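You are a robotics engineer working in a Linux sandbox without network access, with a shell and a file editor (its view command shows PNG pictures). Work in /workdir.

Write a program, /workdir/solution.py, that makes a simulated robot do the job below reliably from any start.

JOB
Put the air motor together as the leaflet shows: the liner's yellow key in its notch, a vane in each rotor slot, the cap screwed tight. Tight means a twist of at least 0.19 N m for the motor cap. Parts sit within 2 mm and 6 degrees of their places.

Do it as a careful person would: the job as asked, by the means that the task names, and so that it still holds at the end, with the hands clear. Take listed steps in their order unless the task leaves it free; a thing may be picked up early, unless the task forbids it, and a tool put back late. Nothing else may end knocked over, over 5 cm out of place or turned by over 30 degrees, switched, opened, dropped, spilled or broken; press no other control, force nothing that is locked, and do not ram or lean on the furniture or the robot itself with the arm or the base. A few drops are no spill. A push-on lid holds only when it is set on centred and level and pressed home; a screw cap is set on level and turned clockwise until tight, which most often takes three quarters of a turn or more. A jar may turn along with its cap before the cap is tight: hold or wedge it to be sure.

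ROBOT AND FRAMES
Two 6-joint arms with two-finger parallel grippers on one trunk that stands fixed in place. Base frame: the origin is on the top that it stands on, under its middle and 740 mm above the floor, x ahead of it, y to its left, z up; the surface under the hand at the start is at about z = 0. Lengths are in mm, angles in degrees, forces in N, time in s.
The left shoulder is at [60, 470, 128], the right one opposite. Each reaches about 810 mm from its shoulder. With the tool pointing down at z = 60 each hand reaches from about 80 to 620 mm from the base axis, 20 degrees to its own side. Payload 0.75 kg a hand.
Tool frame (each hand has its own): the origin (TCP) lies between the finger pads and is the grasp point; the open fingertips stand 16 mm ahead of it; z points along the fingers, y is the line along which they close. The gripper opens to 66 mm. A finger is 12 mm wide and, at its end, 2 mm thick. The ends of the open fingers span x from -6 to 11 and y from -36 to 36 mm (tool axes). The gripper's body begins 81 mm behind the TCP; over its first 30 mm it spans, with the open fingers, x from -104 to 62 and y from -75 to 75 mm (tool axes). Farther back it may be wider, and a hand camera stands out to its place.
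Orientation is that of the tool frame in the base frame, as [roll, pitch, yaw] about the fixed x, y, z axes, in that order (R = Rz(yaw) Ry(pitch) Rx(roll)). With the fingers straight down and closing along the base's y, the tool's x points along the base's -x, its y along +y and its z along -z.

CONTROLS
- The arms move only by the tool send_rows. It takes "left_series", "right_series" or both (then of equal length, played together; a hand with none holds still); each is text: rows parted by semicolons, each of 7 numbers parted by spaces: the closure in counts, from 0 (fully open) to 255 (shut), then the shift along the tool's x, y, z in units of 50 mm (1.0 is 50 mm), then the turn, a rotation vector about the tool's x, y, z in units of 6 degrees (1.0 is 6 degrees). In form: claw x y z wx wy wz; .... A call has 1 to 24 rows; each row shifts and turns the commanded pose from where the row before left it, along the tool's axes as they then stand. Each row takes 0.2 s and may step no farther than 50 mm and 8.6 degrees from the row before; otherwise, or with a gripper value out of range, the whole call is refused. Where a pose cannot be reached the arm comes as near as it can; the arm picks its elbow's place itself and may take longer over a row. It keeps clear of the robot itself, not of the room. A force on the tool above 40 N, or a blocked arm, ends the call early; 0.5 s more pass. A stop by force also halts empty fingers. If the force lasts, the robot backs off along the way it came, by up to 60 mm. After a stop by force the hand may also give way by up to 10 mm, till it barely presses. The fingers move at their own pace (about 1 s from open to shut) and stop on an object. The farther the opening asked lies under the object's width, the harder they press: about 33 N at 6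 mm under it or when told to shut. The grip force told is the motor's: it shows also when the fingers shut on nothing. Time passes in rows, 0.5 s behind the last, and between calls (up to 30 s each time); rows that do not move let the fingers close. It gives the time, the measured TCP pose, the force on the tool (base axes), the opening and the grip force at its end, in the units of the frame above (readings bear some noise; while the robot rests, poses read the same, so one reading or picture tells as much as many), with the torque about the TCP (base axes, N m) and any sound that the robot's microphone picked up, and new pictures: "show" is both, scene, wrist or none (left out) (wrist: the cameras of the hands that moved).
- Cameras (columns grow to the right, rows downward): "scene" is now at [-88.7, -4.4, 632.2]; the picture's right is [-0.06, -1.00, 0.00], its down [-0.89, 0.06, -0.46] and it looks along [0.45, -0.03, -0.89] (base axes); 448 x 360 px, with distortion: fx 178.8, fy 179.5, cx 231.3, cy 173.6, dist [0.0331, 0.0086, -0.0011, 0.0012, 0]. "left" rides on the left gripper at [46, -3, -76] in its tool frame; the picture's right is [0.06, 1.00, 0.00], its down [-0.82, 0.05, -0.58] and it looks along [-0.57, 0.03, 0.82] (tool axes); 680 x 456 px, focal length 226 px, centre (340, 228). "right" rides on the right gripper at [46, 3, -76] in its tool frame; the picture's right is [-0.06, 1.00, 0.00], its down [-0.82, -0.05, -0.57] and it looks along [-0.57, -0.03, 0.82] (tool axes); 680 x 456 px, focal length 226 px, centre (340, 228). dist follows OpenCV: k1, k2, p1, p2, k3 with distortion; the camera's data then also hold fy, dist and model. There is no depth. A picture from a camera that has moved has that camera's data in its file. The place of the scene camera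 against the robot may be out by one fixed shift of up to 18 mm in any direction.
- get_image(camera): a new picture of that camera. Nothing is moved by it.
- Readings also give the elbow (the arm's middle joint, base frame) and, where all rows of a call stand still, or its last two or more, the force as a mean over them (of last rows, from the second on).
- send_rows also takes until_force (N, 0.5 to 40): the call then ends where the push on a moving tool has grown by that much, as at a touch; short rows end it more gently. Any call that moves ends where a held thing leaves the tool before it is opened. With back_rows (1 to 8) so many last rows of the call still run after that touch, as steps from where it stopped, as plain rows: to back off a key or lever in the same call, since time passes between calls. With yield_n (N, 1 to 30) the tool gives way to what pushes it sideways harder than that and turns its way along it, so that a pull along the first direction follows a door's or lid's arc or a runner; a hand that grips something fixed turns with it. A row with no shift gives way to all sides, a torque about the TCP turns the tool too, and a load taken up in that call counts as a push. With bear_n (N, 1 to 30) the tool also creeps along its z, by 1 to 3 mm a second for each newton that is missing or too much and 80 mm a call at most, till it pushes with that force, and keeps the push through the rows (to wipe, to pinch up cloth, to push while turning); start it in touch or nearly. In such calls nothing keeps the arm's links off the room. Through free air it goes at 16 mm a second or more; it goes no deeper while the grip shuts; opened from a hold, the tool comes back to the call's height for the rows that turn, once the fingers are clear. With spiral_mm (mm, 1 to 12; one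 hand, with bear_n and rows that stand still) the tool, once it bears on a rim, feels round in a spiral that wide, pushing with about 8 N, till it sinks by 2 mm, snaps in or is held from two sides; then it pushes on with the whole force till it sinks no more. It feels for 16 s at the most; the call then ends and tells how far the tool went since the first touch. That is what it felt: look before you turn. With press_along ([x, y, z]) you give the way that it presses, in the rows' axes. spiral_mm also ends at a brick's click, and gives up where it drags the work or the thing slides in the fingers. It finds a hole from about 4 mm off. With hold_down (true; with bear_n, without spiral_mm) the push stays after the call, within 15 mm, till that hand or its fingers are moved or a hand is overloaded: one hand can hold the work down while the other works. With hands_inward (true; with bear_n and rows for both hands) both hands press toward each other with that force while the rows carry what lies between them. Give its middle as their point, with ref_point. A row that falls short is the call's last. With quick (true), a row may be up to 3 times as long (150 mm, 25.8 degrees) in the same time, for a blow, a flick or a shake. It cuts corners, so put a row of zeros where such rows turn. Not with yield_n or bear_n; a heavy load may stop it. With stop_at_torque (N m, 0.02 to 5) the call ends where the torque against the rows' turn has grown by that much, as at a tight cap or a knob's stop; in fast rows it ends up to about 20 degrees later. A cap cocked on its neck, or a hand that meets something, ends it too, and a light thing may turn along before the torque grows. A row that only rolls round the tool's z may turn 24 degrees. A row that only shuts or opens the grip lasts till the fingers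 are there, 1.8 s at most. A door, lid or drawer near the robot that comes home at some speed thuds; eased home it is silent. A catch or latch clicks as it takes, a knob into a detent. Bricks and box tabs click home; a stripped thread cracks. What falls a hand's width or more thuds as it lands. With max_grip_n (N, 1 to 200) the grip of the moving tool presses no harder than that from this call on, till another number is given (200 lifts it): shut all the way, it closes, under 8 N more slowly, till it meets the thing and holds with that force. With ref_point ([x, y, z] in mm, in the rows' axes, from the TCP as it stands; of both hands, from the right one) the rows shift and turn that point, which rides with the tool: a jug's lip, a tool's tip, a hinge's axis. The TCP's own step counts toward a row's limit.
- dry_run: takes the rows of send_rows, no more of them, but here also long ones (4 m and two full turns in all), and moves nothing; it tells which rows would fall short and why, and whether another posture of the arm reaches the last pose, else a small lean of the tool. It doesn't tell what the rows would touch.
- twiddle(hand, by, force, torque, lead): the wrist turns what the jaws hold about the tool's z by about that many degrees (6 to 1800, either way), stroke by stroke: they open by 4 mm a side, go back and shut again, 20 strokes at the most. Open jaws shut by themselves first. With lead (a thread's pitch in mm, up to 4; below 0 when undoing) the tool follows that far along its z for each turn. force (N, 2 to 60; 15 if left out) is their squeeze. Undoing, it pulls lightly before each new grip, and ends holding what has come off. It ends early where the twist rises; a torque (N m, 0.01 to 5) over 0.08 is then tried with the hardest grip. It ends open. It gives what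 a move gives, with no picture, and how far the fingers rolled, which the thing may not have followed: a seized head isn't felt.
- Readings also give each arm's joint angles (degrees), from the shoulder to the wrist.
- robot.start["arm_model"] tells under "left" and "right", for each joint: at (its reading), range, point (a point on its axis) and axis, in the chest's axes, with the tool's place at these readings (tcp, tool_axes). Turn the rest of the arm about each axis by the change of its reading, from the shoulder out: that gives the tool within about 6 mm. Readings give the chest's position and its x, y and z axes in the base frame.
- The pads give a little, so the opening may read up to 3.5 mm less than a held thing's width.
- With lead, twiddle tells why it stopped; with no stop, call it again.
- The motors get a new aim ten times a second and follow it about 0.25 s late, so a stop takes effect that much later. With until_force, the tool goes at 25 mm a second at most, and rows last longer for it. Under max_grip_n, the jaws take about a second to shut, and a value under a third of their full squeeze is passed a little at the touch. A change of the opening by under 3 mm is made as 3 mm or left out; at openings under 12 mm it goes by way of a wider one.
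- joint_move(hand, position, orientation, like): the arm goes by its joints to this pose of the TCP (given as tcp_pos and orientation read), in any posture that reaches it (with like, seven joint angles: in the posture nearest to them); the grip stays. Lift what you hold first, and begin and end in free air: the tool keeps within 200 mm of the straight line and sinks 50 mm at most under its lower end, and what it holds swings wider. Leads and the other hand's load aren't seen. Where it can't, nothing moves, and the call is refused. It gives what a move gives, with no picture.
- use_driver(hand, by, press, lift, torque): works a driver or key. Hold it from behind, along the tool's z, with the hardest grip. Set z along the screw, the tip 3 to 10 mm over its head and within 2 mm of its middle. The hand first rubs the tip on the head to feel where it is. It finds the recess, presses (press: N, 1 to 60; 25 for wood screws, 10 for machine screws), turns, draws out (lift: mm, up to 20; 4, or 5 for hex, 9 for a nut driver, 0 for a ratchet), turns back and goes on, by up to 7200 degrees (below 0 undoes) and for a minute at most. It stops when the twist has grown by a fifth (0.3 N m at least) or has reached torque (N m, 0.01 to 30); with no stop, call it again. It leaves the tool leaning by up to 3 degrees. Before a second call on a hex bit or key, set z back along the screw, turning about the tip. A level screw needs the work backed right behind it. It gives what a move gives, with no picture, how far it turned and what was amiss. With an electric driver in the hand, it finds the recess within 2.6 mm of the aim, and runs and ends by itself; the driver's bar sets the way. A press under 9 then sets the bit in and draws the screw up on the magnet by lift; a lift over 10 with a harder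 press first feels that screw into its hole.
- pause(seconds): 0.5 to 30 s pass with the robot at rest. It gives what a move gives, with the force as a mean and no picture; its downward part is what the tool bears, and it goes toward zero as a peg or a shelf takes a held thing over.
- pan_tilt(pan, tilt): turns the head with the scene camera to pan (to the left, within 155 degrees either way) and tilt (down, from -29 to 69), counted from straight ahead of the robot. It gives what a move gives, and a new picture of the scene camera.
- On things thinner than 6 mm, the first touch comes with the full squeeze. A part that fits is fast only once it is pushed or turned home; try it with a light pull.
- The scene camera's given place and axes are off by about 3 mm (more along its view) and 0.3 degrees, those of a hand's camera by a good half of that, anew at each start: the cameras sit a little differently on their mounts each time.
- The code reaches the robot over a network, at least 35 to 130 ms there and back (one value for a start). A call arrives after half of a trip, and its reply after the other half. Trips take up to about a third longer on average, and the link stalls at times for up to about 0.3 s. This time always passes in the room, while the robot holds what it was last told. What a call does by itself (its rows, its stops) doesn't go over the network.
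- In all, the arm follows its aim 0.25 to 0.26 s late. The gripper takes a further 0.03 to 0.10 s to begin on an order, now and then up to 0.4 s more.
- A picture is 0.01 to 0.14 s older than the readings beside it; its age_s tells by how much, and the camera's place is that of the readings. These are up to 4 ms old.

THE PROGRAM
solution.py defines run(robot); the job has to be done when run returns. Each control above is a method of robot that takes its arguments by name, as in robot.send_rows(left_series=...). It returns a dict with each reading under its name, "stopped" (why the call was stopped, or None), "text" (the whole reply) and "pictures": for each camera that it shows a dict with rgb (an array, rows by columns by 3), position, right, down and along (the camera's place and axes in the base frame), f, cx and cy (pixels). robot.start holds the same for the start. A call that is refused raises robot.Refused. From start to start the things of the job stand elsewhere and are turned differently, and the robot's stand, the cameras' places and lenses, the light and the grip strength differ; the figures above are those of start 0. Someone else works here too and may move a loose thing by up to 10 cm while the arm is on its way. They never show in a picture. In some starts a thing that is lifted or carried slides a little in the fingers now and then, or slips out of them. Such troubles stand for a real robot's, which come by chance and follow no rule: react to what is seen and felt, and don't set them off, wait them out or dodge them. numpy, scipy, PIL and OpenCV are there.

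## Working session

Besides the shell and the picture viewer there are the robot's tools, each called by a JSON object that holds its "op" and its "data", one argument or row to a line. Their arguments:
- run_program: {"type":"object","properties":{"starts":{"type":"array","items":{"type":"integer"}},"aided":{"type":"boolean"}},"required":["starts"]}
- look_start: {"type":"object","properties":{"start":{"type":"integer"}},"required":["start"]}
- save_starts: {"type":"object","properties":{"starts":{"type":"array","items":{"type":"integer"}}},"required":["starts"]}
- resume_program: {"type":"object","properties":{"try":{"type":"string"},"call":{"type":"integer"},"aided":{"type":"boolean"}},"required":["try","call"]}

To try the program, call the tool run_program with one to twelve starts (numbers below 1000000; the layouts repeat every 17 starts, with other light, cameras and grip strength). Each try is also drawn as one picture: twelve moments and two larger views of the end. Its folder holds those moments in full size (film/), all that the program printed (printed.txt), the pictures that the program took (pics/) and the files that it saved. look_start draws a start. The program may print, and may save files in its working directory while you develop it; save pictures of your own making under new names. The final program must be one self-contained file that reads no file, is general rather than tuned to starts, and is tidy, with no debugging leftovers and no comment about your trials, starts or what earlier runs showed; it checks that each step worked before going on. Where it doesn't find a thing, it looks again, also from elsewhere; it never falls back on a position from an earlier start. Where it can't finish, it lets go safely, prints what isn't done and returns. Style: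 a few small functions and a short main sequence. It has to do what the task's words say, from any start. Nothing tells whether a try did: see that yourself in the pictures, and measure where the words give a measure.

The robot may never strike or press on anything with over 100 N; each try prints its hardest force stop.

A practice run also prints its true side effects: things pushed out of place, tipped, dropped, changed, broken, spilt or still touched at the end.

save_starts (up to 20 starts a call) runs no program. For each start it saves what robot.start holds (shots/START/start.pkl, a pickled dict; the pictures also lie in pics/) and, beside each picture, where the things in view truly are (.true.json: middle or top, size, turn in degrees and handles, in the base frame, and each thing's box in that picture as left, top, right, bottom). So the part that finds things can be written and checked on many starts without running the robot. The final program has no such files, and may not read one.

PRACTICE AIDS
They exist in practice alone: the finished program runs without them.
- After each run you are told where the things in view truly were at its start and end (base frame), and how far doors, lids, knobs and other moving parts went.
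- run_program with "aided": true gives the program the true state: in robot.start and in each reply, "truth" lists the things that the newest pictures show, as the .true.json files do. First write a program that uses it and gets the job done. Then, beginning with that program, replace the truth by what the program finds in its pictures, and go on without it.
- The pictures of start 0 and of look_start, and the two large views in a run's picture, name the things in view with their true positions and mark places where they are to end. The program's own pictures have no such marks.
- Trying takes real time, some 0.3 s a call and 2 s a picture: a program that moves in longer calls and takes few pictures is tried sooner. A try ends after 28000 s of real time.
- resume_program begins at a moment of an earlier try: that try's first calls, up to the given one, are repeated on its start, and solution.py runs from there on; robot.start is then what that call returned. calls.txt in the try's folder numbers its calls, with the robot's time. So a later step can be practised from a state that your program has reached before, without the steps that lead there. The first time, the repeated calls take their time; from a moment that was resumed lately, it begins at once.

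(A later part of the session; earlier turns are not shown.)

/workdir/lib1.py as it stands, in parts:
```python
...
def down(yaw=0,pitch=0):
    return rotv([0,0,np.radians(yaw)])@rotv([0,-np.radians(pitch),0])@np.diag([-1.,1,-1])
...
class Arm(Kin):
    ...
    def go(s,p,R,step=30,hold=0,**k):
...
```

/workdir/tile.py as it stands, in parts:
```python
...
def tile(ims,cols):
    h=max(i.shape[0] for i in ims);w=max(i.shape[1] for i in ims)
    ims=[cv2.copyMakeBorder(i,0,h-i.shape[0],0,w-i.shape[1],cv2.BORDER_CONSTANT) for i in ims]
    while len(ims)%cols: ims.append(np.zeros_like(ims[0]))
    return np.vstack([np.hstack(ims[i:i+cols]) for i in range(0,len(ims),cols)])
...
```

```bash
cd /workdir; cat edges.py hdim.py hs.py tile.py crop.py plot.py
```

```text
import numpy as np, cv2
from lib1 import *
def project(C,P):
    c=(P-C[:3,3])@C[:3,:3]
    return c[...,:2]/np.maximum(c[...,2:],1)*226+[339.5,227.5]
def sample(img,uv):
    uv=uv.astype(np.float32);return cv2.remap(img,uv[...,0],uv[...,1],cv2.INTER_CUBIC,borderMode=cv2.BORDER_REPLICATE)
def circle(r,z,n=72,a0=0,a1=2*np.pi):
    a=a0+(a1-a0)*(np.arange(n)+.5)/n;c,s=np.cos(a),np.sin(a)
    return np.c_[r*c,r*s,np.full(n,z),-s,c,0*a]
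def line(a,b,n=16):
    a,b=np.array(a,float),np.array(b,float);t=(np.arange(n)[:,None]+1)/(n+1)
    return np.c_[a+(b-a)*t,np.tile((b-a)/np.linalg.norm(b-a),(n,1))]
def rect(x,y,z,n=20):
    c=[(x,y,z),(-x,y,z),(-x,-y,z),(x,-y,z)]
    return np.vstack([line(c[i],c[(i+1)%4],n) for i in range(4)])
def flanks(r,z0,z1,eye,n=10):
    a=np.arctan2(eye[1],eye[0]);d=np.arccos(min(1,r/np.hypot(*eye[:2])))
    p,q=[r*np.array([np.cos(b),np.sin(b)]) for b in (a+d,a-d)]
    return np.vstack([line([*p,z0],[*p,z1],n),line([*q,z1],[*q,z0],n)])
def hidden(P,eye,tubes,boxes=(),m=0.4):
    d=eye-P;d/=np.linalg.norm(d,axis=1)[:,None]
    S=P[:,None]+d[:,None]*np.arange(1.5,110,1.)[:,None];r=np.hypot(S[...,0],S[...,1]);z=S[...,2];h=np.zeros(r.shape,bool)
    for r0,r1,z0,z1 in tubes: h|=(r>r0+m*(r0>0))&(r<r1-m)&(z>z0)&(z<z1-m)
    for x,y,z1 in boxes: h|=(np.abs(S[...,0])<x-m)&(np.abs(S[...,1])<y-m)&(z<z1-m)
    return h.any(1)
def normals(C,E):
    uv=project(C,E[:,:3]);t=project(C,E[:,:3]+E[:,3:6]*.1)-uv;t/=np.linalg.norm(t,axis=1)[:,None]+1e-9
    return uv,np.c_[t[:,1],-t[:,0]],t
def seek(img,uv,n,t,reach):
    s=np.arange(-reach-1,reach+1.01,.5)
    pr=sum(sample(img,uv[:,None]+s[:,None]*n[:,None]+k*t[:,None]) for k in (-1,0,1))/3
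    g=pr[:,2:]-pr[:,:-2];g=np.linalg.norm(g,axis=2) if g.ndim==3 else np.abs(g);s=s[1:-1]
    w=g*np.exp(-.5*(s/reach)**2)
    w[:,1:-1]*=(g[:,1:-1]>=g[:,2:])&(g[:,1:-1]>=g[:,:-2])
    k=w[:,1:-1].argmax(1)+1;i=np.arange(len(k));a,b,c=g[i,k-1],g[i,k],g[i,k+1]
    off=s[k]+.25*(a-c)/np.minimum(a-2*b+c,-1e-6)
    return off,b*(w[i,k]>0)
import pickle,sys
from edges import *
from tile import tile
start,V,X,T=pickle.load(open('ba_out.pkl','rb'))
K={h:Kin(start,h) for h in ('left','right')}
G=T_(rotv(np.radians([.82,0,-.08])),[.7,6.64,-3.09])
idx=list(range(0,11))+list(range(22,32))
V=[V[i] for i in idx]
for v in V:
    k=K[v['h']];Tr=pose(v['r'],v['h']);v['q']=k.ik(Tr,np.radians(v['r'][v['h']+'_joint angles'])[J]);v['X']=np.linalg.inv(Tr)@T_(v['R'],v['c'])
    f=v['p']['rgb'].astype(np.float32);v['img']=cv2.GaussianBlur(f,(0,0),.6);v['blue']=cv2.GaussianBlur(f[...,2]-f[...,0],(0,0),.6)
for h in ('left','right'):
    g=np.array([cv2.cvtColor(v['p']['rgb'],cv2.COLOR_RGB2GRAY) for v in V if v['h']==h])
    m=cv2.erode((np.percentile(g,85,axis=0)>85).astype(np.uint8),np.ones((9,9),np.uint8),borderValue=0)
    for v in V:
        if v['h']==h:v['mask']=m
names='hx hy yaw px py pz bx by bz rb zs ro ri zt zf rh rf z0'.split()
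d0=np.array([294.5,2.3,0,45,75,7.3,37.7,41.7,31.3,29,63,26.2,23.5,74,61,4.7,22.5,-2])
def model(d,eye):
    hx,hy,yaw,px,py,pz,bx,by,bz,rb,zs,ro,ri,zt,zf,rh,rf,z0=d
    parts=[rect(px,py,pz),rect(bx,by,bz),circle(rb,bz),flanks(rb,bz,zs,eye),circle(rb,zs),circle(ro,zt),circle(ri,zt),circle(rf,zf),circle(rh,zf,24),rect(px,py,z0)]
    return np.vstack(parts),np.concatenate([np.full(len(p),i) for i,p in enumerate(parts)])
def vis(d,E,lab,eye):
    hx,hy,yaw,px,py,pz,bx,by,bz,rb,zs,ro,ri,zt,zf,rh,rf,z0=d
    ok=~hidden(E[:,:3],eye,[(0,rb,0,zs),(ri,ro,zs,zt)],[(bx,by,bz),(px,py,pz)],m=.1)
    facing=((eye[:2]-E[:,:2])*E[:,:2]).sum(1)>0
    ok&=~((lab==4)&facing)&~((lab==5)&facing)&~((lab==6)&~facing)&~((lab==7)&facing)
    ok&=~((lab>=4)&(lab<=7)&(E[:,0]<0)&(np.abs(E[:,1])<7))
    nrm=np.c_[E[:,4],-E[:,3]];ok&=~((lab==9)&(((eye[:2]-E[:,:2])*nrm).sum(1)<40))
    if np.hypot(*eye[:2])<rb+5: ok&=lab!=3
    return ok
a0=np.r_[np.radians([-.57,.29,.09,.12,.83,.73,.19,.12,.06]),0,0,-.43,np.radians([.47,-.09,.65,.02,-2.07,1.24,-.11,.07,.07]),.5,-1.86,1.68]
nd=len(d0);x=np.r_[d0,a0,np.zeros(6*len(V))]
PS=float(sys.argv[1])
sig=np.r_[np.full(nd,10.),np.tile([.03]*6+[.003]*3+[1.5]*3,2),np.tile([.002*PS]*3+[.4*PS]*3,len(V))];mu=np.r_[d0,np.zeros(24+6*len(V))]
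def cam(x,i):
    v=V[i];y=x[nd+12*(v['h']=='right'):][:12];e=x[nd+24+6*i:][:6]
    return np.linalg.inv(T_(rotv([0,0,np.radians(x[2])]),[x[0],x[1],0]))@K[v['h']].fk(v['q']+y[:6])@v['X']@T_(rotv(y[6:9]+e[:3]),y[9:12]+e[3:])
for reach in (6,4,4,3,3,2,2,2,2,2):
    H=np.diag(sig**-2);g=-(x-mu)/sig**2;st=[]
    for i,v in enumerate(V):
        C=cam(x,i);E,lab=model(x[:nd],C[:3,3]);uv,n,t=normals(C,E)
        ok=vis(x[:nd],E,lab,C[:3,3])&(cv2.remap(v['mask'],*uv.astype(np.float32).T[:,:,None],cv2.INTER_NEAREST)[:,0]>0)
        o1,s1=seek(v['img'],uv,n,t,reach);o2,s2=seek(v['blue'],uv,n,t,reach)
        off=np.where(lab%9<2,o1,o2);s=np.where(lab%9<2,s1,s2);w=ok*s**2/(s**2+8**2)/(1+(off/(reach/4))**2)/.5**2/4
        cols=list(range(nd))+list(range(nd+12*(v['h']=='right'),nd+12*(v['h']=='right')+12))+list(range(nd+24+6*i,nd+30+6*i))
        Jm=np.zeros((len(uv),len(x)))
        for c in cols:
            y=x.copy();y[c]+=sig[c]*1e-3;C2=cam(y,i);Jm[:,c]=((project(C2,model(y[:nd],C2[:3,3])[0][:,:3])-uv)*n).sum(1)/(sig[c]*1e-3)
        H+=Jm.T@(Jm*w[:,None]);g+=Jm.T@(w*off);st.append(np.c_[lab,off,s][ok]);v['dbg']=(uv[ok],(uv+n*off[:,None])[ok])
    x+=np.linalg.solve(H,g)
st=np.vstack(st)
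print({k:round(float(a),2) for k,a in zip(names,x)});print('sd',np.sqrt(np.diag(np.linalg.inv(H)))[:nd])
print('med abs',[round(float(np.median(np.abs(st[st[:,0]==l,1]))),2) for l in range(10)])
for y in x[nd:nd+24].reshape(2,12): print(np.degrees(y[:9]),y[9:])
e=x[nd+24:].reshape(-1,6);print('view sd',np.degrees(e[:,:3].std(0)),e[:,3:].std(0))
pickle.dump(x,open('hdim.pkl','wb'))
ims=[]
for i in (0,3,9,6,12,14):
    v=V[i];im=cv2.resize(v['p']['rgb'][:200,240:480,::-1],None,fx=2.25,fy=2.25,interpolation=cv2.INTER_CUBIC)
    for a in v['dbg'][0]: cv2.circle(im,tuple(np.int32(((a-[240,0]+.5)*2.25-.5)*8)),8,(0,0,255),-1,16,3)
    ims.append(im)
cv2.imwrite('view/a.png',tile(ims,3))
import pickle, json, numpy as np, cv2
from tile import tile
np.set_printoptions(precision=0, suppress=True, linewidth=200)
def rays(p,uv):
    K=np.array([[p['f'],0,p['cx']],[0,p.get('fy',p['f']),p['cy']],[0,0,1]])
    n=cv2.undistortPoints(np.array(uv,float).reshape(-1,1,2),K,np.array(p.get('dist',[0]*5),float)).reshape(-1,2)
    return n[:,:1]*p['right']+n[:,1:]*p['down']+p['along']
def onplane(p,uv,z):
    d=rays(p,uv); return p['position']+d*((z-p['position'][2])/d[:,2:])
def proj(p,X):
    K=np.array([[p['f'],0,p['cx']],[0,p.get('fy',p['f']),p['cy']],[0,0,1]])
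    c=(np.atleast_2d(X)-p['position'])@np.array([p['right'],p['down'],p['along']]).T
    return cv2.projectPoints(c,np.zeros(3),np.zeros(3),K,np.array(p.get('dist',[0]*5),float))[0].reshape(-1,2)
if __name__=='__main__':
  px={0:(236,142),1:(702,170),2:(1119,153),3:(228,491),4:(682,545),5:(1083,518),6:(226,912),7:(662,852),8:(1119,912),9:(236,173),10:(694,144),11:(1119,162),12:(243,556),13:(702,538),14:(1125,522),15:(214,888),16:(679,889)}
  ims=[]
  for s in range(17):
    d=pickle.load(open(f'shots/{s}/start.pkl','rb'));p=d['pictures']['scene']
    u,v=px[s];H=onplane(p,[(u%448,v%360)],75)[0]
    T={}
    for c in ('scene','left','right'):
        for x in json.load(open(f'shots/{s}/pics/000_{c}.true.json'))['things']: T[x['name']]=x
    D=lambda q:'%3d/%3d'%(np.hypot(q[0]-60,q[1]-470),np.hypot(q[0]-60,q[1]+470))
    print(s,H[:2],'H',D(H),*[n.split()[-1]+' '+D(T[n]['centre'])+'(%d)'%np.hypot(*(np.array(T[n]['centre'][:2])-H[:2])) for n in ('slotted rotor','cylinder liner','vane block','brass end plate','motor cap')], 'leaf', T.get('leaflet',{}).get('centre'))
    gx,gy=np.meshgrid(np.arange(-330,330,2.),np.arange(520,-20,-2.))
    uv=proj(p,np.c_[gy.ravel(),-gx.ravel(),np.full(gx.size,20.)]).reshape(*gx.shape,2).astype(np.float32)
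    im=cv2.remap(p['rgb'],uv[...,0],uv[...,1],cv2.INTER_CUBIC)[...,::-1].copy();cv2.putText(im,str(s),(5,20),0,0.7,(0,0,255),2);ims.append(im)
  cv2.imwrite('view/a.png',tile(ims,5))
import sys, cv2, numpy as np
def tile(ims,cols):
    h=max(i.shape[0] for i in ims);w=max(i.shape[1] for i in ims)
    ims=[cv2.copyMakeBorder(i,0,h-i.shape[0],0,w-i.shape[1],cv2.BORDER_CONSTANT) for i in ims]
    while len(ims)%cols: ims.append(np.zeros_like(ims[0]))
    return np.vstack([np.hstack(ims[i:i+cols]) for i in range(0,len(ims),cols)])
if __name__=='__main__':
    out=sys.argv[1];cols=int(sys.argv[2]);ims=[]
    rot='-r' in sys.argv
    for f in sys.argv[3:]:
        if f=='-r':continue
        im=cv2.imread(f)
        if rot: im=im[::-1,::-1].copy()
        cv2.putText(im,f.split('/')[-1][:-4],(5,15),0,0.5,(0,255,255),1);ims.append(im)
    cv2.imwrite(out,tile(ims,cols))
import sys,cv2,numpy as np
from tile import tile
# usage: crop.py out cols scale w h  file:cx:cy ...
out,cols,sc,w,h=sys.argv[1],int(sys.argv[2]),float(sys.argv[3]),int(sys.argv[4]),int(sys.argv[5])
ims=[]
for a in sys.argv[6:]:
    f,cx,cy=a.split(':');im=cv2.imread(f);x=max(0,int(cx)-w//2);y=max(0,int(cy)-h//2)
    c=cv2.resize(im[y:y+h,x:x+w],None,fx=sc,fy=sc,interpolation=cv2.INTER_CUBIC)
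    c=(255*(c/255.)**0.75).astype(np.uint8)
    cv2.putText(c,f.split('/')[-1][:-4]+' @%d,%d'%(x,y),(5,15),0,0.5,(0,255,255),1);ims.append(c)
cv2.imwrite(out,tile(ims,cols))
import numpy as np,cv2
from tile import tile
COL=[(200,0,0),(0,0,220),(0,150,0),(0,150,200),(150,0,150),(100,100,100)]
def plot(series,w=270,h=240,title='',lines=False):
    im=np.full((h,w,3),255,np.uint8);xs=np.concatenate([s[0] for s in series]);ys=np.concatenate([s[1] for s in series])
    x0,x1,y0,y1=xs.min(),xs.max()+1e-9,ys.min(),ys.max()+1e-9
    f=lambda x,y:(int(5+(x-x0)/(x1-x0)*(w-10)),int(h-15-(y-y0)/(y1-y0)*(h-35)))
    cv2.line(im,f(x0,0),f(x1,0),(200,200,200));cv2.line(im,f(0,y0),f(0,y1),(200,200,200))
    for (x,y),c in zip(series,COL):
        P=[f(a,b) for a,b in zip(x,y)]
        for p in P: cv2.circle(im,p,1,c,-1)
        if lines: cv2.polylines(im,[np.int32(P)],False,c)
    cv2.putText(im,'%s x[%.2f %.2f] y[%.2f %.2f]'%(title,x0,x1,y0,y1),(3,12),0,.36,(0,0,0));return im
```

View /workdir/start0/pics/000_scene.png

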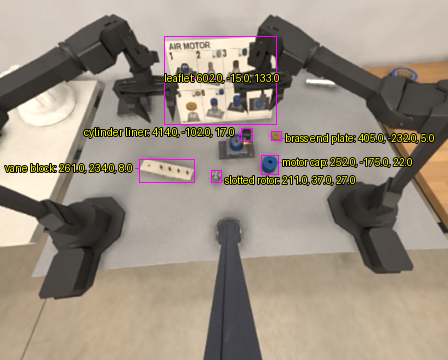

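```bash
cd /workdir; ls runs runs/006_start3 runs/006_start3/pics | head -120; cat shots/0/pics/000_scene.true.json | head -c 3000; python3 hs.py
```

```text
runs:
002_start1
003_start0
004_start0
005_start3
006_start3
007_start3
008_start3

runs/006_start3:
calls.txt
film
film.png
log.pkl
pics
printed.txt
solution.py

runs/006_start3/pics:
000_left.json
000_left.png
000_right.json
000_right.png
000_scene.json
000_scene.png
019_left.json
019_left.png
022_left.json
022_left.png
026_left.json
026_left.png
030_left.json
030_left.png
033_left.json
033_left.png
037_left.json
037_left.png
041_left.json
041_left.png
045_left.json
045_left.png
048_left.json
048_left.png
054_left.json
054_left.png
058_left.json
058_left.png
062_left.json
062_left.png
066_left.json
066_left.png
070_left.json
070_left.png
073_left.json
073_left.png
077_left.json
077_left.png
081_left.json
081_left.png
085_left.json
085_left.png
088_left.json
088_left.png
092_left.json
092_left.png
096_left.json
096_left.png
100_left.json
100_left.png
106_right.json
106_right.png
109_right.json
109_right.png
113_right.json
113_right.png
116_right.json
116_right.png
120_right.json
120_right.png
123_right.json
123_right.png
127_right.json
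127_right.png
130_right.json
130_right.png
136_right.json
136_right.png
139_right.json
139_right.png
143_right.json
143_right.png
147_right.json
147_right.png
151_right.json
151_right.png
154_right.json
154_right.png
158_right.json
158_right.png
161_right.json
161_right.png
166_right.json
166_right.png
169_right.json
169_right.png
{"time_s": 0.0, "things": [{"name": "slotted rotor", "centre": [211.0, 37.0, 27.0], "size": [34.0, 34.0, 53.0], "yaw": -149.0, "tilt": 0, "foot_top_z": [0.0, 53.0], "box": [211, 170, 221, 182]}, {"name": "rotor vane", "centre": [266.0, 253.0, 21.0], "size": [10.0, 3.0, 33.0], "yaw": -17.0, "tilt": 0, "foot_top_z": [4.0, 37.0]}, {"name": "rotor vane", "centre": [256.0, 219.0, 21.0], "size": [10.0, 3.0, 33.0], "yaw": -17.0, "tilt": 0, "foot_top_z": [4.0, 37.0]}, {"name": "rotor vane", "centre": [246.0, 184.0, 21.0], "size": [10.0, 3.0, 33.0], "yaw": -17.0, "tilt": 0, "foot_top_z": [4.0, 37.0]}, {"name": "rotor vane", "centre": [235.0, 150.0, 21.0], "size": [10.0, 3.0, 33.0], "yaw": -17.0, "tilt": 0, "foot_top_z": [4.0, 37.0]}, {"name": "cylinder liner", "centre": [414.0, -102.0, 17.0], "size": [46.0, 49.0, 34.0], "yaw": 23.0, "tilt": 0, "foot_top_z": [0.0, 34.0], "box": [241, 128, 252, 140]}, {"name": "brass end plate", "centre": [405.0, -232.0, 5.0], "size": [46.0, 46.0, 10.0], "yaw": 168.0, "tilt": 0, "foot_top_z": [0.0, 10.0], "box": [271, 131, 281, 140]}, {"name": "motor cap", "centre": [252.0, -175.0, 22.0], "size": [59.0, 59.0, 43.0], "yaw": 152.0, "tilt": 0, "foot_top_z": [0.0, 43.0], "box": [261, 155, 278, 174]}, {"name": "vane block", "centre": [261.0, 234.0, 8.0], "size": [210.0, 50.0, 15.0], "yaw": -107.0, "tilt": 0, "foot_top_z": [0.0, 15.0], "box": [139, 159, 194, 182]}, {"name": "leaflet", "centre": [602.0, -15.0, 133.0], "size": [420.0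, 193.0, 265.0], "yaw": -88.0, "tilt": 0, "foot_top_z": [0.0, 265.0], "box": [164, 36, 276, 124]}]}0 [330. -49.] H 584/500 rotor 458/529(146) liner 672/510(99) block 309/732(290) plate 782/419(198) cap 672/351(148) leaf [602.0, -15.0, 133.0]
1 [325.  48.] H 497/582 rotor 282/679(232) liner 586/450(132) block 295/746(212) plate 698/397(223) cap 639/554(143) leaf [654.0, 153.0, 133.0]
2 [273.   1.] H 515/516 rotor 628/584(172) liner 753/224(293) block 487/682(175) plate 816/363(301) cap 626/408(121) leaf [635.0, -113.0, 133.0]
3 [274.  -5.] H 520/511 rotor 210/764(311) liner 571/616(152) block 308/746(251) plate 753/459(238) cap 819/143(369) leaf [635.0, 95.0, 133.0]
4 [180. -94.] H 576/394 rotor 513/496(106) liner 754/333(194) block 398/639(245) plate 597/531(199) cap 545/395(97) leaf [538.0, 8.0, 133.0]
5 [179.  52.] H 434/535 rotor 314/746(216) liner 842/174(413) block 268/716(183) plate 553/416(122) cap 368/573(157) leaf None
6 [274. -42.] H 554/478 rotor 399/581(155) liner 460/575(104) block 334/751(284) plate 670/301(180) cap 766/222(259) leaf [503.0, -124.0, 133.0]
7 [326. -52.] H 585/495 rotor 422/775(287) liner 720/439(134) block 359/651(226) plate 855/274(298) cap 558/466(61) leaf [623.0, -127.0, 133.0]
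8 [134.   1.] H 474/476 rotor 304/683(208) liner 630/311(166) block 213/731(261) plate 632/352(161) cap 744/299(278) leaf None
9 [238.  -1.] H 503/502 rotor 472/478(106) liner 327/668(183) block 335/781(279) plate 831/207(344) cap 616/325(204) leaf [607.0, 57.0, 133.0]
10 [220.   4.] H 492/500 rotor 453/640(155) liner 455/497(83) block 219/730(275) plate 536/549(112) cap 706/240(261) leaf None
11 [225.  50.] H 451/545 rotor 349/594(143) liner 570/518(136) block 322/719(174) plate 709/330(262) cap 564/414(131) leaf [559.0, 25.0, 133.0]
12 [228.  -1.] H 499/498 rotor 316/832(333) liner 437/509(117) block 216/770(295) plate 714/234(266) cap 787/343(287) leaf None
13 [327.  49.] H 498/584 rotor 376/595(159) liner 497/699(123) block 338/734(179) plate 707/443(217) cap 642/595(157) leaf [631.0, 16.0, 133.0]
14 [234.  53.] H 451/551 rotor 404/755(215) liner 542/401(181) block 249/701(207) plate 714/321(271) cap 580/496(134) leaf [552.0, 117.0, 133.0]
15 [231. -95.] H 590/412 rotor 490/581(169) liner 728/279(146) block 317/633(274) plate 720/360(135) cap 1001/175(422) leaf [504.0, -205.0, 133.0]
16 [289. -93.] H 607/441 rotor 600/543(111) liner 730/329(133) block 410/683(254) plate 545/419(123) cap 852/266(256) leaf [559.0, -133.0, 133.0]
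```

```bash
cd /workdir; P=runs/006_start3/pics; ls $P/*.png | tr '\n' ' '; python3 tile.py view/a.png 3 $P/019_left.png $P/026_left.png $P/045_left.png $P/058_left.png $P/066_left.png $P/077_left.png $P/085_left.png $P/092_left.png $P/100_left.png; cat runs/006_start3/solution.py | tail -40
```

```text
runs/006_start3/pics/000_left.png runs/006_start3/pics/000_right.png runs/006_start3/pics/000_scene.png runs/006_start3/pics/019_left.png runs/006_start3/pics/022_left.png runs/006_start3/pics/026_left.png runs/006_start3/pics/030_left.png runs/006_start3/pics/033_left.png runs/006_start3/pics/037_left.png runs/006_start3/pics/041_left.png runs/006_start3/pics/045_left.png runs/006_start3/pics/048_left.png runs/006_start3/pics/054_left.png runs/006_start3/pics/058_left.png runs/006_start3/pics/062_left.png runs/006_start3/pics/066_left.png runs/006_start3/pics/070_left.png runs/006_start3/pics/073_left.png runs/006_start3/pics/077_left.png runs/006_start3/pics/081_left.png runs/006_start3/pics/085_left.png runs/006_start3/pics/088_left.png runs/006_start3/pics/092_left.png runs/006_start3/pics/096_left.png runs/006_start3/pics/100_left.png runs/006_start3/pics/106_right.png runs/006_start3/pics/109_right.png runs/006_start3/pics/113_right.png runs/006_start3/pics/116_right.png runs/006_start3/pics/120_right.png runs/006_start3/pics/123_right.png runs/006_start3/pics/127_right.png runs/006_start3/pics/130_right.png runs/006_start3/pics/136_right.png runs/006_start3/pics/139_right.png runs/006_start3/pics/143_right.png runs/006_start3/pics/147_right.png runs/006_start3/pics/151_right.png runs/006_start3/pics/154_right.png runs/006_start3/pics/158_right.png runs/006_start3/pics/161_right.png runs/006_start3/pics/166_right.png runs/006_start3/pics/169_right.png         return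 s.r
    def show(s,tag=''):
        print(tag,'t',s.r['clock'],'lag',np.degrees(s.qc-s.q()),'dp',s.T()[:3,3]-s.C[:3,3],'F',s.r[s.h+'_force'],s.r[s.h+'_torque'],s.r['stopped'] or '')
def campose(target,yaw,pitch,dist,row=90,col=340):
    R=down(yaw,pitch)
    ray=np.array([-0.57,0,0.82])+np.array([-0.82,0,-0.57])*(row-228)/226+np.array([0,1,0])*(col-340)/226; ray/=np.linalg.norm(ray)
    return np.array(target)-R@(np.array([46,0,-76])+ray*dist),R
def tour(A,views,lift=40):
    for T,yaw,pitch,d,row in views:
        p,R=campose(T,yaw,pitch,d,row)
        q=A.ik(T_(R,p),A.qc)
        if q is None or q[2]<0.3: print('skip',T,yaw,pitch,d); continue
        z=max(A.C[2,3],p[2],135)+10
        A.go([*A.C[:2,3],z],A.C[:3,:3]) 
        if A.go([p[0],p[1],z],R) is None: continue
        A.go(p,R,hold=2,show='wrist'); A.show(str((T,yaw,pitch,d)))
def run(robot):
    L=Arm(robot,'left');A=Arm(robot,'right')
    H=[274,-5,60]
    L.go([270,60,150],down(-50,15))
    for i in range(8):
        L.r=robot.pause(seconds=0.5);L.show('rest')
    for i in range(4):
        L.goq(L.qc);L.show('zero')
    V=[(H,-60,0,150,120),(H,-60,20,150,120),(H,-60,40,160,120),(H,-20,25,160,120),(H,0,10,200,120),(H,-90,15,150,120),(H,-120,10,150,120),(H,-60,20,220,120),(H,-60,20,300,120),(H,-150,-10,150,120),(H,20,0,150,120),(H,-40,55,170,150),(H,-80,55,170,150),(H,-60,10,260,200),(H,-60,30,400,190)]
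    tour(L,V)
    R_=[165,287,35]
    tour(L,[(R_,0,0,125,100),(R_,-45,15,130,120),(R_,0,30,130,120),(R_,0,45,130,160),(R_,-90,0,125,100)])
    B=[272,246,20]
    tour(L,[(B,0,0,150,100),(B,0,25,150,120),(B,-60,10,160,120),(B,0,0,250,100),(B,40,20,160,120)])
    L.go([250,380,200],down())
    tour(A,[(h,-y,p,d,r) for h,y,p,d,r in V])
    Li=[423,28,25]
    tour(A,[(Li,50,25,130,120),(Li,80,35,130,130),(Li,20,35,130,130)])
    P=[424,-190,5]
    tour(A,[(P,30,0,130,100),(P,30,35,130,130),(P,90,0,130,100)])
    C=[132,-346,30]
    A.go([300,-250,200],down(60))
    tour(A,[(C,70,0,145,100),(C,70,-20,150,100)])
    pickle.dump((robot.start,L.log,A.log),open('log.pkl','wb'))
```

View /workdir/view/a.png

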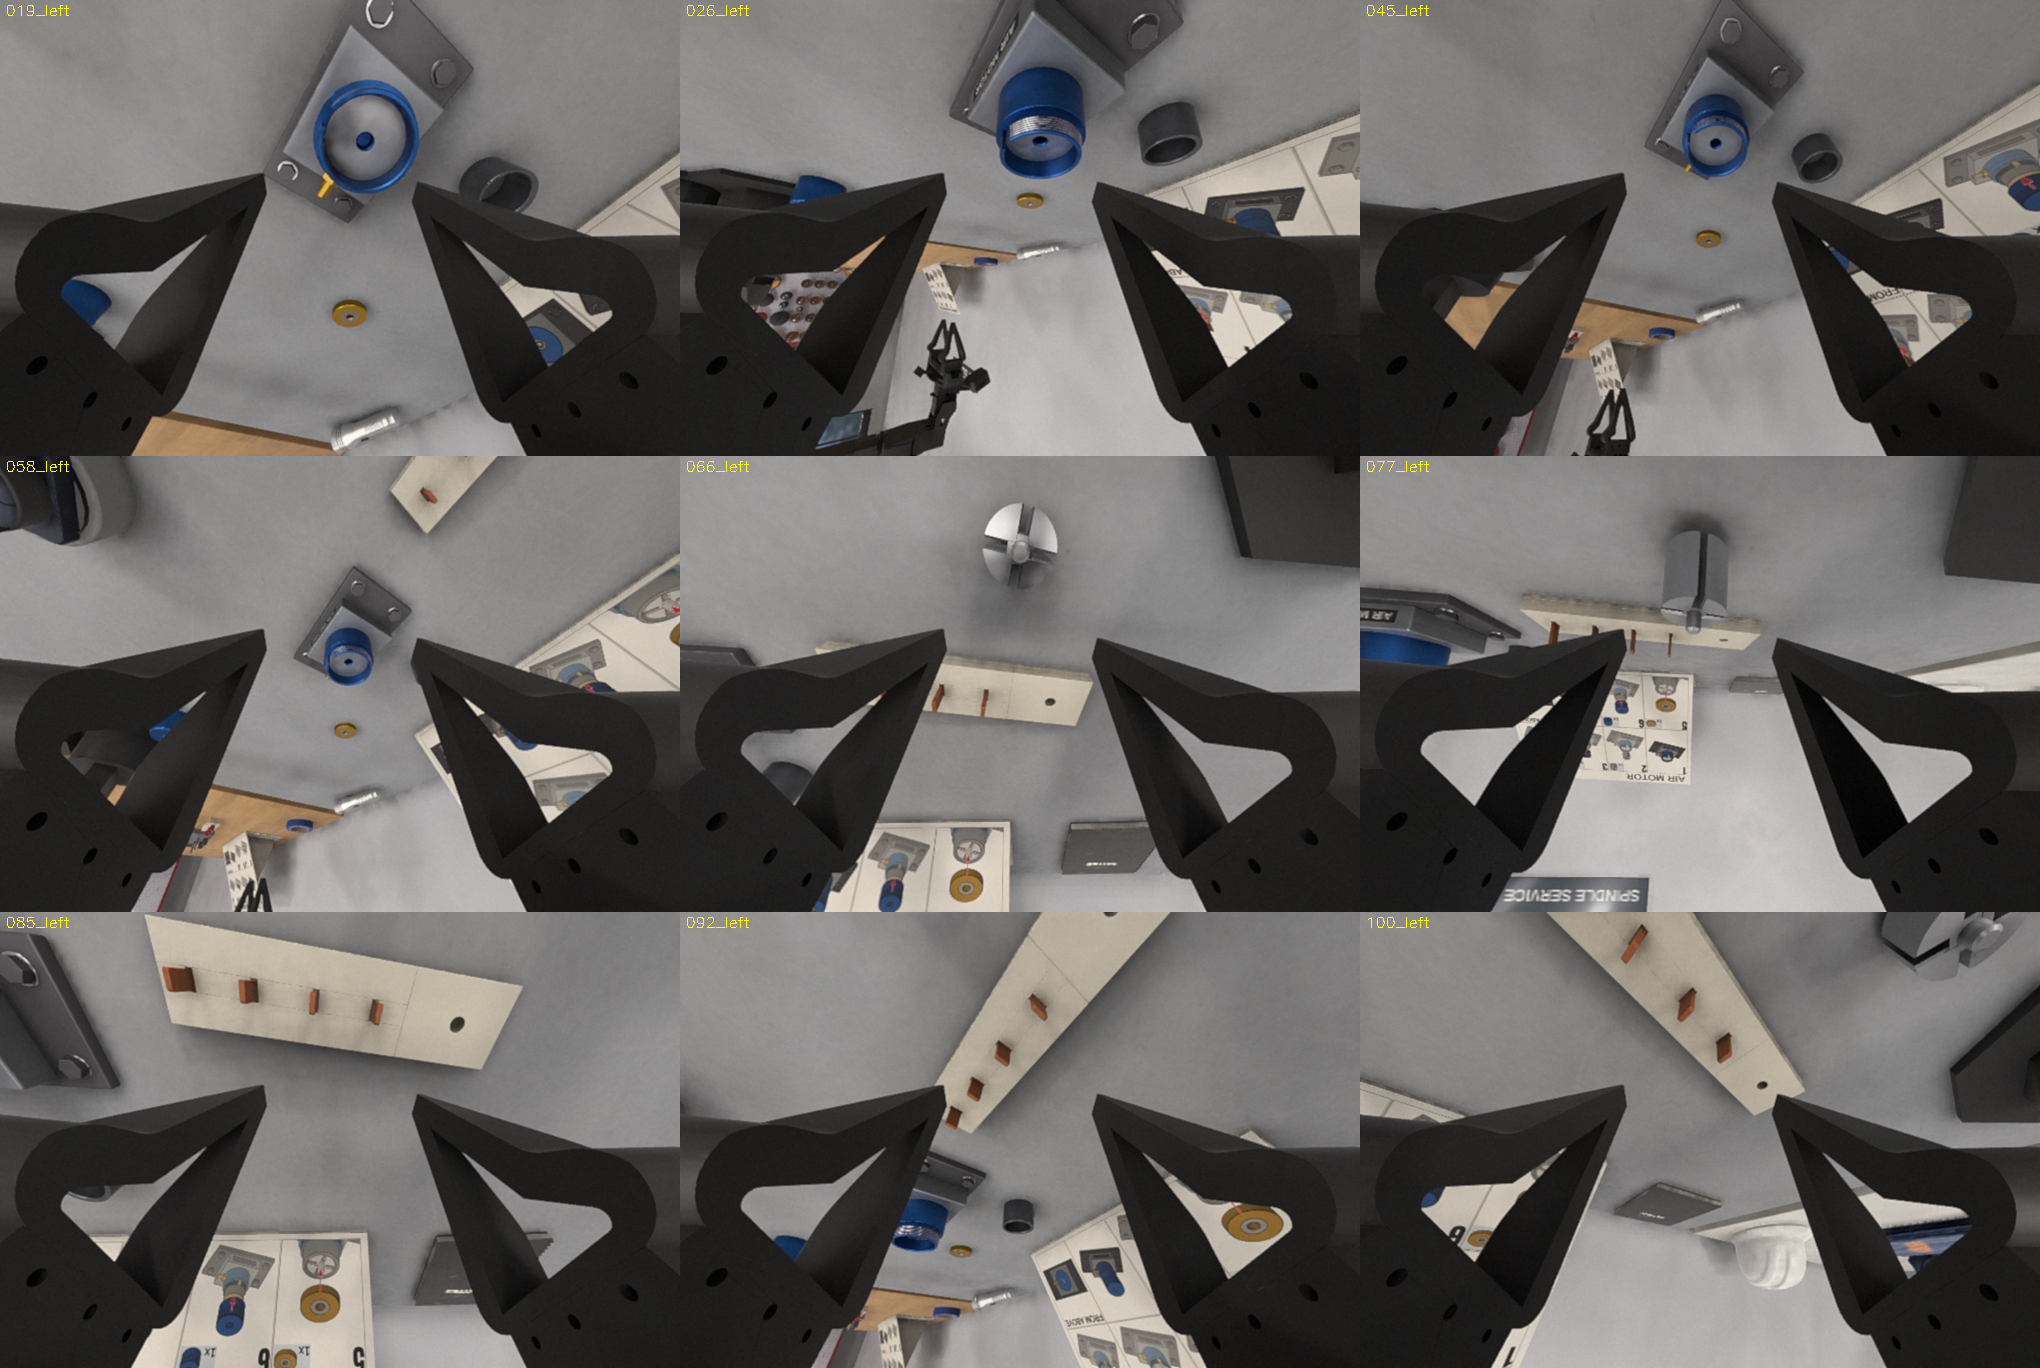

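```bash
cd /workdir; python3 - <<'E'
import pickle,numpy as np
np.set_printoptions(precision=2,suppress=True,linewidth=200)
d=pickle.load(open('shots/0/start.pkl','rb'))
for h in ('left','right'):
    for k,v in d['arm_model'][h].items(): print(h,k,np.array(v).tolist())
print([k for k in d])
E
cat lib1.py > solution.py; cat >> solution.py <<'E'
import time,os
def run(robot):
    L=Arm(robot,'left');A=Arm(robot,'right')
    t=time.time()
    L.go([250,200,120],down(0,-20));A.go([250,-200,120],down(0,-20))
    print('moves',time.time()-t)
    out=[]
    for c in (0,50,100,150,200,230,243,255):
        t=time.time()
        s='%d 0 0 0 0 0 0'%c
        r=robot.send_rows(left_series=s,right_series=s,show='wrist')
        print(c,r['left_gripper_width'],r['right_gripper_width'],r['left_grip_force'],r['clock'],time.time()-t)
        out.append(r)
    r=robot.send_rows(left_series='100 0 0 0 0 0 0',right_series='0 0 0 0 0 0 0');L.claw=100
    L.go([250,60,200],down(0,0));A.go([250,-200,170],down(90,50),hold=2)
    out.append(robot.send_rows(left_series='100 0 0 0 0 0 0',right_series='0 0 0 0 0 0 0',show='both'))
    L.go([250,60,200],down(-90,0),hold=2)
    out.append(robot.send_rows(left_series='100 0 0 0 0 0 0',right_series='0 0 0 0 0 0 0',show='both'))
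    t=time.time()
    for i in range(10): robot.send_rows(left_series='100 0 0 0 0 0 0')
    print('10 calls',time.time()-t)
    print(out[-1]['text'])
    pickle.dump(out,open('log.pkl','wb'))
E
```

```text
left at [49.99, 5.96, 0.0, 79.68, 0.08, 95.06, 49.95]
left range [[-175.0, 175.0], [-104.0, 70.0], [0.0, 0.0], [2.0, 178.0], [-175.0, 175.0], [-105.0, 126.0], [-175.0, 175.0]]
left point [[60.0, 470.0, -48.0], [60.0, 470.0, 0.0], [60.0, 470.0, 0.0], [118.1, 400.8, 292.2], [246.3, 248.0, 307.4], [310.4, 171.6, 315.0], [309.5, 172.5, 210.3]]
left axis [[0.0, 0.0, -1.0], [0.766, 0.6429, 0.0], [0.0, 0.0, 0.0], [0.766, 0.6429, 0.0], [-0.641, 0.7637, -0.076], [0.766, 0.6428, -0.0015], [0.009, -0.0084, 0.9999]]
left slides [False, False, False, False, False, False, False]
left tcp [308.7, 173.3, 115.3]
left tool_axes [[-1.0, 0.0, 0.0082], [0.0, 1.0, 0.0084], [-0.0082, 0.0084, -0.9999]]
right at [52.15, 18.58, 0.0, 61.93, 0.12, 100.06, 52.05]
right range [[-175.0, 175.0], [-104.0, 70.0], [0.0, 0.0], [2.0, 178.0], [-175.0, 175.0], [-105.0, 126.0], [-175.0, 175.0]]
right point [[60.0, -470.0, -48.0], [60.0, -470.0, 0.0], [60.0, -470.0, 0.0], [153.3, -349.9, 265.4], [274.3, -194.2, 298.4], [334.9, -116.3, 314.9], [334.0, -117.0, 210.2]]
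right axis [[0.0, 0.0, 1.0], [-0.7896, 0.6136, 0.0], [0.0, 0.0, 0.0], [-0.7896, 0.6136, 0.0], [0.6052, 0.7788, 0.1649], [-0.7898, 0.6133, 0.0021], [-0.0077, -0.0066, -0.9999]]
right slides [False, False, False, False, False, False, False]
right tcp [333.4, -117.6, 115.2]
right tool_axes [[-1.0, -0.0013, 0.0069], [-0.0013, 1.0, -0.0065], [-0.0069, -0.0066, -1.0]]
['stopped', 'text', 'clock', 'left_tcp_pos', 'left_orientation', 'left_force', 'left_torque', 'left_gripper_width', 'left_grip_force', 'left_joint angles', 'left_elbow', 'right_tcp_pos', 'right_orientation', 'right_force', 'right_torque', 'right_gripper_width', 'right_grip_force', 'right_joint angles', 'right_elbow', 'chest position', 'chest axes', 'head pan, tilt', 'pictures', 'arm_model']
```

{"op": "run_program", "data": {
  "starts": [3]
}}

```text
start 3: the program ran to its end; ended at 35 s after 26 calls; force stops 0; side effects: none; picture: runs/009_start3/film.png
truly, at the start (base frame, mm): slotted rotor middle [165.0, 287.0, 27.0], turned -98.0 degrees; rotor vane middle [274.0, 266.0, 21.0], turned -4.0 degrees; rotor vane middle [271.0, 230.0, 21.0], turned -4.0 degrees; rotor vane middle [268.0, 194.0, 21.0], turned -4.0 degrees; cylinder liner middle [423.0, 28.0, 17.0], turned 101.0 degrees; brass end plate middle [424.0, -190.0, 5.0], turned 179.0 degrees; motor cap middle [132.0, -346.0, 22.0], turned 150.0 degrees; vane block middle [272.0, 246.0, 8.0], turned -94.0 degrees; torch middle [665.0, -470.0, 22.0], turned -105.0 degrees; leaflet middle [635.0, 95.0, 133.0], turned -86.0 degrees; notebook middle [625.0, 480.0, 7.0], turned -84.0 degrees
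truly, at the end (base frame, mm): slotted rotor middle [165.0, 287.0, 27.0], turned -98.0 degrees; rotor vane middle [265.0, 158.0, 21.0], turned -4.0 degrees; cylinder liner middle [423.0, 28.0, 17.0], turned 101.0 degrees; brass end plate middle [424.0, -190.0, 5.0], turned 179.0 degrees; motor cap middle [132.0, -346.0, 22.0], turned 150.0 degrees; vane block middle [272.0, 246.0, 8.0], turned -94.0 degrees; leaflet middle [635.0, 95.0, 133.0], turned -86.0 degrees
moves 3.5197319984436035
0 66.1 66.1 0.1 5.7 1.3831098079681396
50 52.9 52.9 0.1 6.7 1.5173485279083252
100 40.0 40.0 0.0 7.8 1.4693524837493896
150 27.0 27.0 0.0 8.8 1.4073505401611328
200 14.0 14.0 0.1 9.9 1.2972311973571777
230 5.9 5.9 0.1 10.9 1.3730876445770264
243 3.6 4.0 0.1 12.0 1.2050342559814453
255 0.0 0.0 21.4 13.5 1.3241753578186035
10 calls 4.633728981018066
clock: 26.2
left_tcp_pos: [249.7, 61.1, 199.4]
left_orientation: [179.6, -0.5, 90.4]
left_force: [0.2, -0.6, 0.7]
left_mean force: [0.25, -0.58, 1.69]
left_torque: [0.21, 0.06, 0.01]
left_gripper_width: 40.0
left_grip_force: 0.0
left_joint angles: [65.4, 18.6, 0.0, 70.3, -0.6, 91.4, -24.3]
left_elbow: [123.2, 332.0, 393.1]
right_tcp_pos: [250.6, -199.7, 166.9]
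right_orientation: [-179.4, 49.3, -89.5]
right_force: [4.2, 4.0, 1.0]
right_mean force: [3.78, 3.19, 0.32]
right_torque: [-0.03, 0.02, 0.04]
right_gripper_width: 66.1
right_grip_force: 0.1
right_joint angles: [32.0, -19.6, 0.0, 136.0, 57.8, 49.3, -92.5]
right_elbow: [21.8, -494.0, 431.0]
left joints allow a turn about the tool's z of: [150.0, -200.0]
right joints allow a turn about the tool's z of: [260.0, -80.0]
chest position: [-0.2, 0.0, 128.1]
chest axes: [[1.0, 0.0, 0.0], [0.0, 1.0, 0.0], [0.0, 0.0, 1.0]]
head pan, tilt: [-2.0, 67.8]
```

```bash
cd /workdir; ls runs/009_start3/pics/*.png
```

```text
runs/009_start3/pics/000_left.png
runs/009_start3/pics/000_right.png
runs/009_start3/pics/000_scene.png
runs/009_start3/pics/003_left.png
runs/009_start3/pics/003_right.png
runs/009_start3/pics/005_left.png
runs/009_start3/pics/005_right.png
runs/009_start3/pics/006_left.png
runs/009_start3/pics/006_right.png
runs/009_start3/pics/007_left.png
runs/009_start3/pics/007_right.png
runs/009_start3/pics/008_left.png
runs/009_start3/pics/008_right.png
runs/009_start3/pics/009_left.png
runs/009_start3/pics/009_right.png
runs/009_start3/pics/011_left.png
runs/009_start3/pics/011_right.png
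runs/009_start3/pics/012_left.png
runs/009_start3/pics/012_right.png
runs/009_start3/pics/017_left.png
runs/009_start3/pics/017_right.png
runs/009_start3/pics/017_scene.png
runs/009_start3/pics/019_left.png
runs/009_start3/pics/019_right.png
runs/009_start3/pics/019_scene.png
```

```bash
cd /workdir; P=runs/009_start3/pics; python3 - <<'E'
import cv2,numpy as np
from tile import tile
P='runs/009_start3/pics/'
ims=[]
for f in ('003_left','005_left','007_left','009_left','012_left','012_right','017_right','019_right','019_left'):
    im=cv2.imread(P+f+'.png');im=(255*(im/255.)**.55).astype(np.uint8);cv2.putText(im,f,(5,15),0,.5,(0,255,255));ims.append(im)
cv2.imwrite('view/a.png',tile(ims,3))
E
```

```text
(no output)
```

View /workdir/view/a.png

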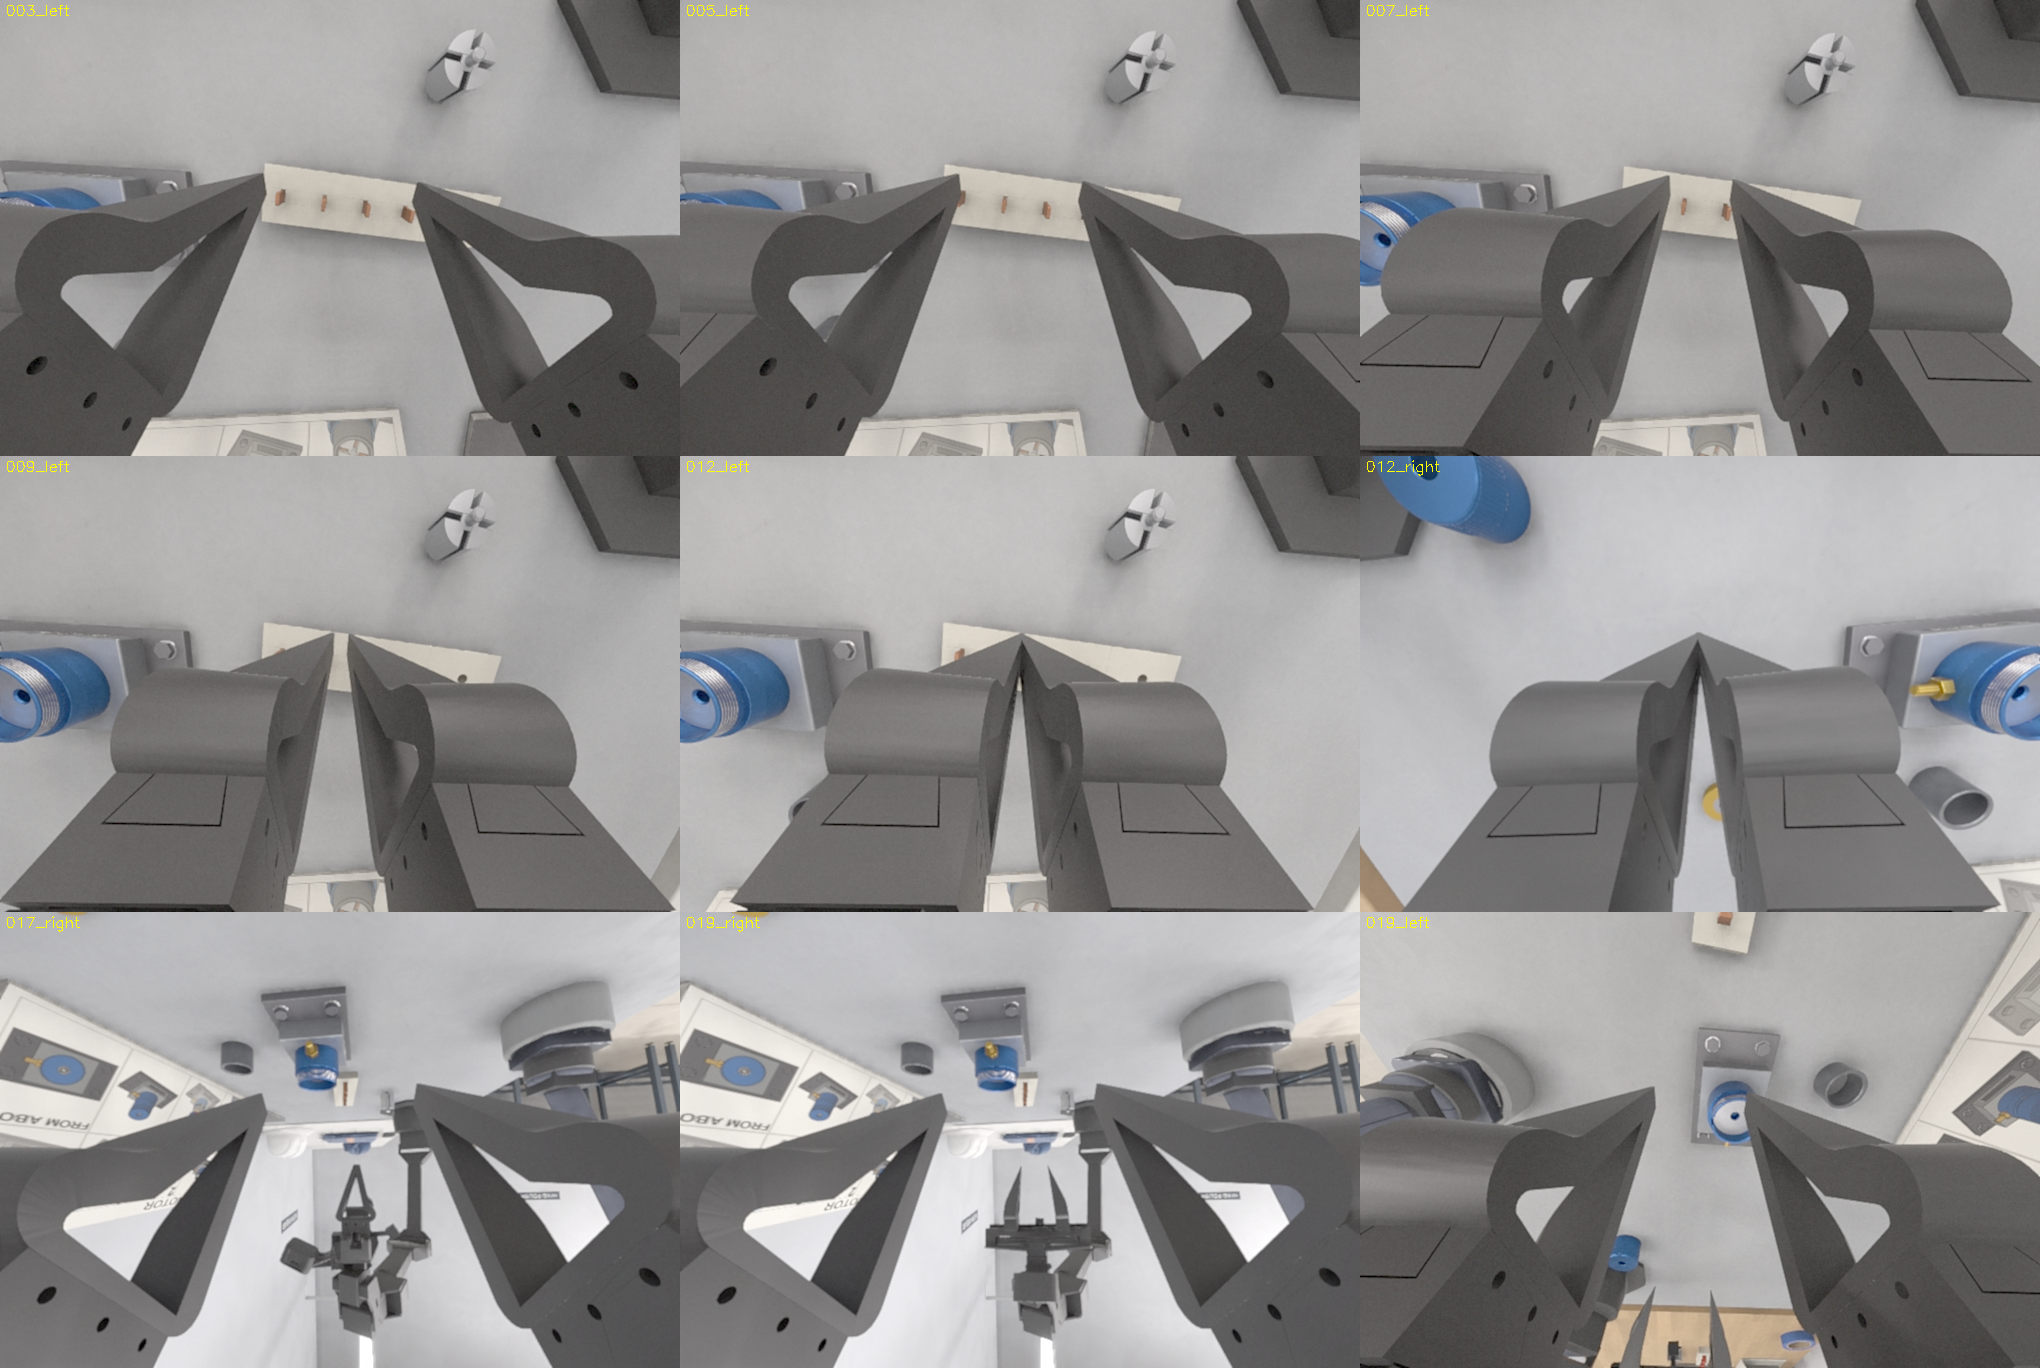

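```bash
cd /workdir; P=runs/009_start3/pics; python3 crop.py view/a.png 3 3 220 120 $P/003_left.png:340:210 $P/007_left.png:340:210 $P/012_left.png:340:210 $P/003_right.png:340:210 $P/007_right.png:340:210 $P/012_right.png:340:210 $P/017_right.png:340:300 $P/019_right.png:340:300 $P/019_left.png:340:396
```

```text
(no output)
```

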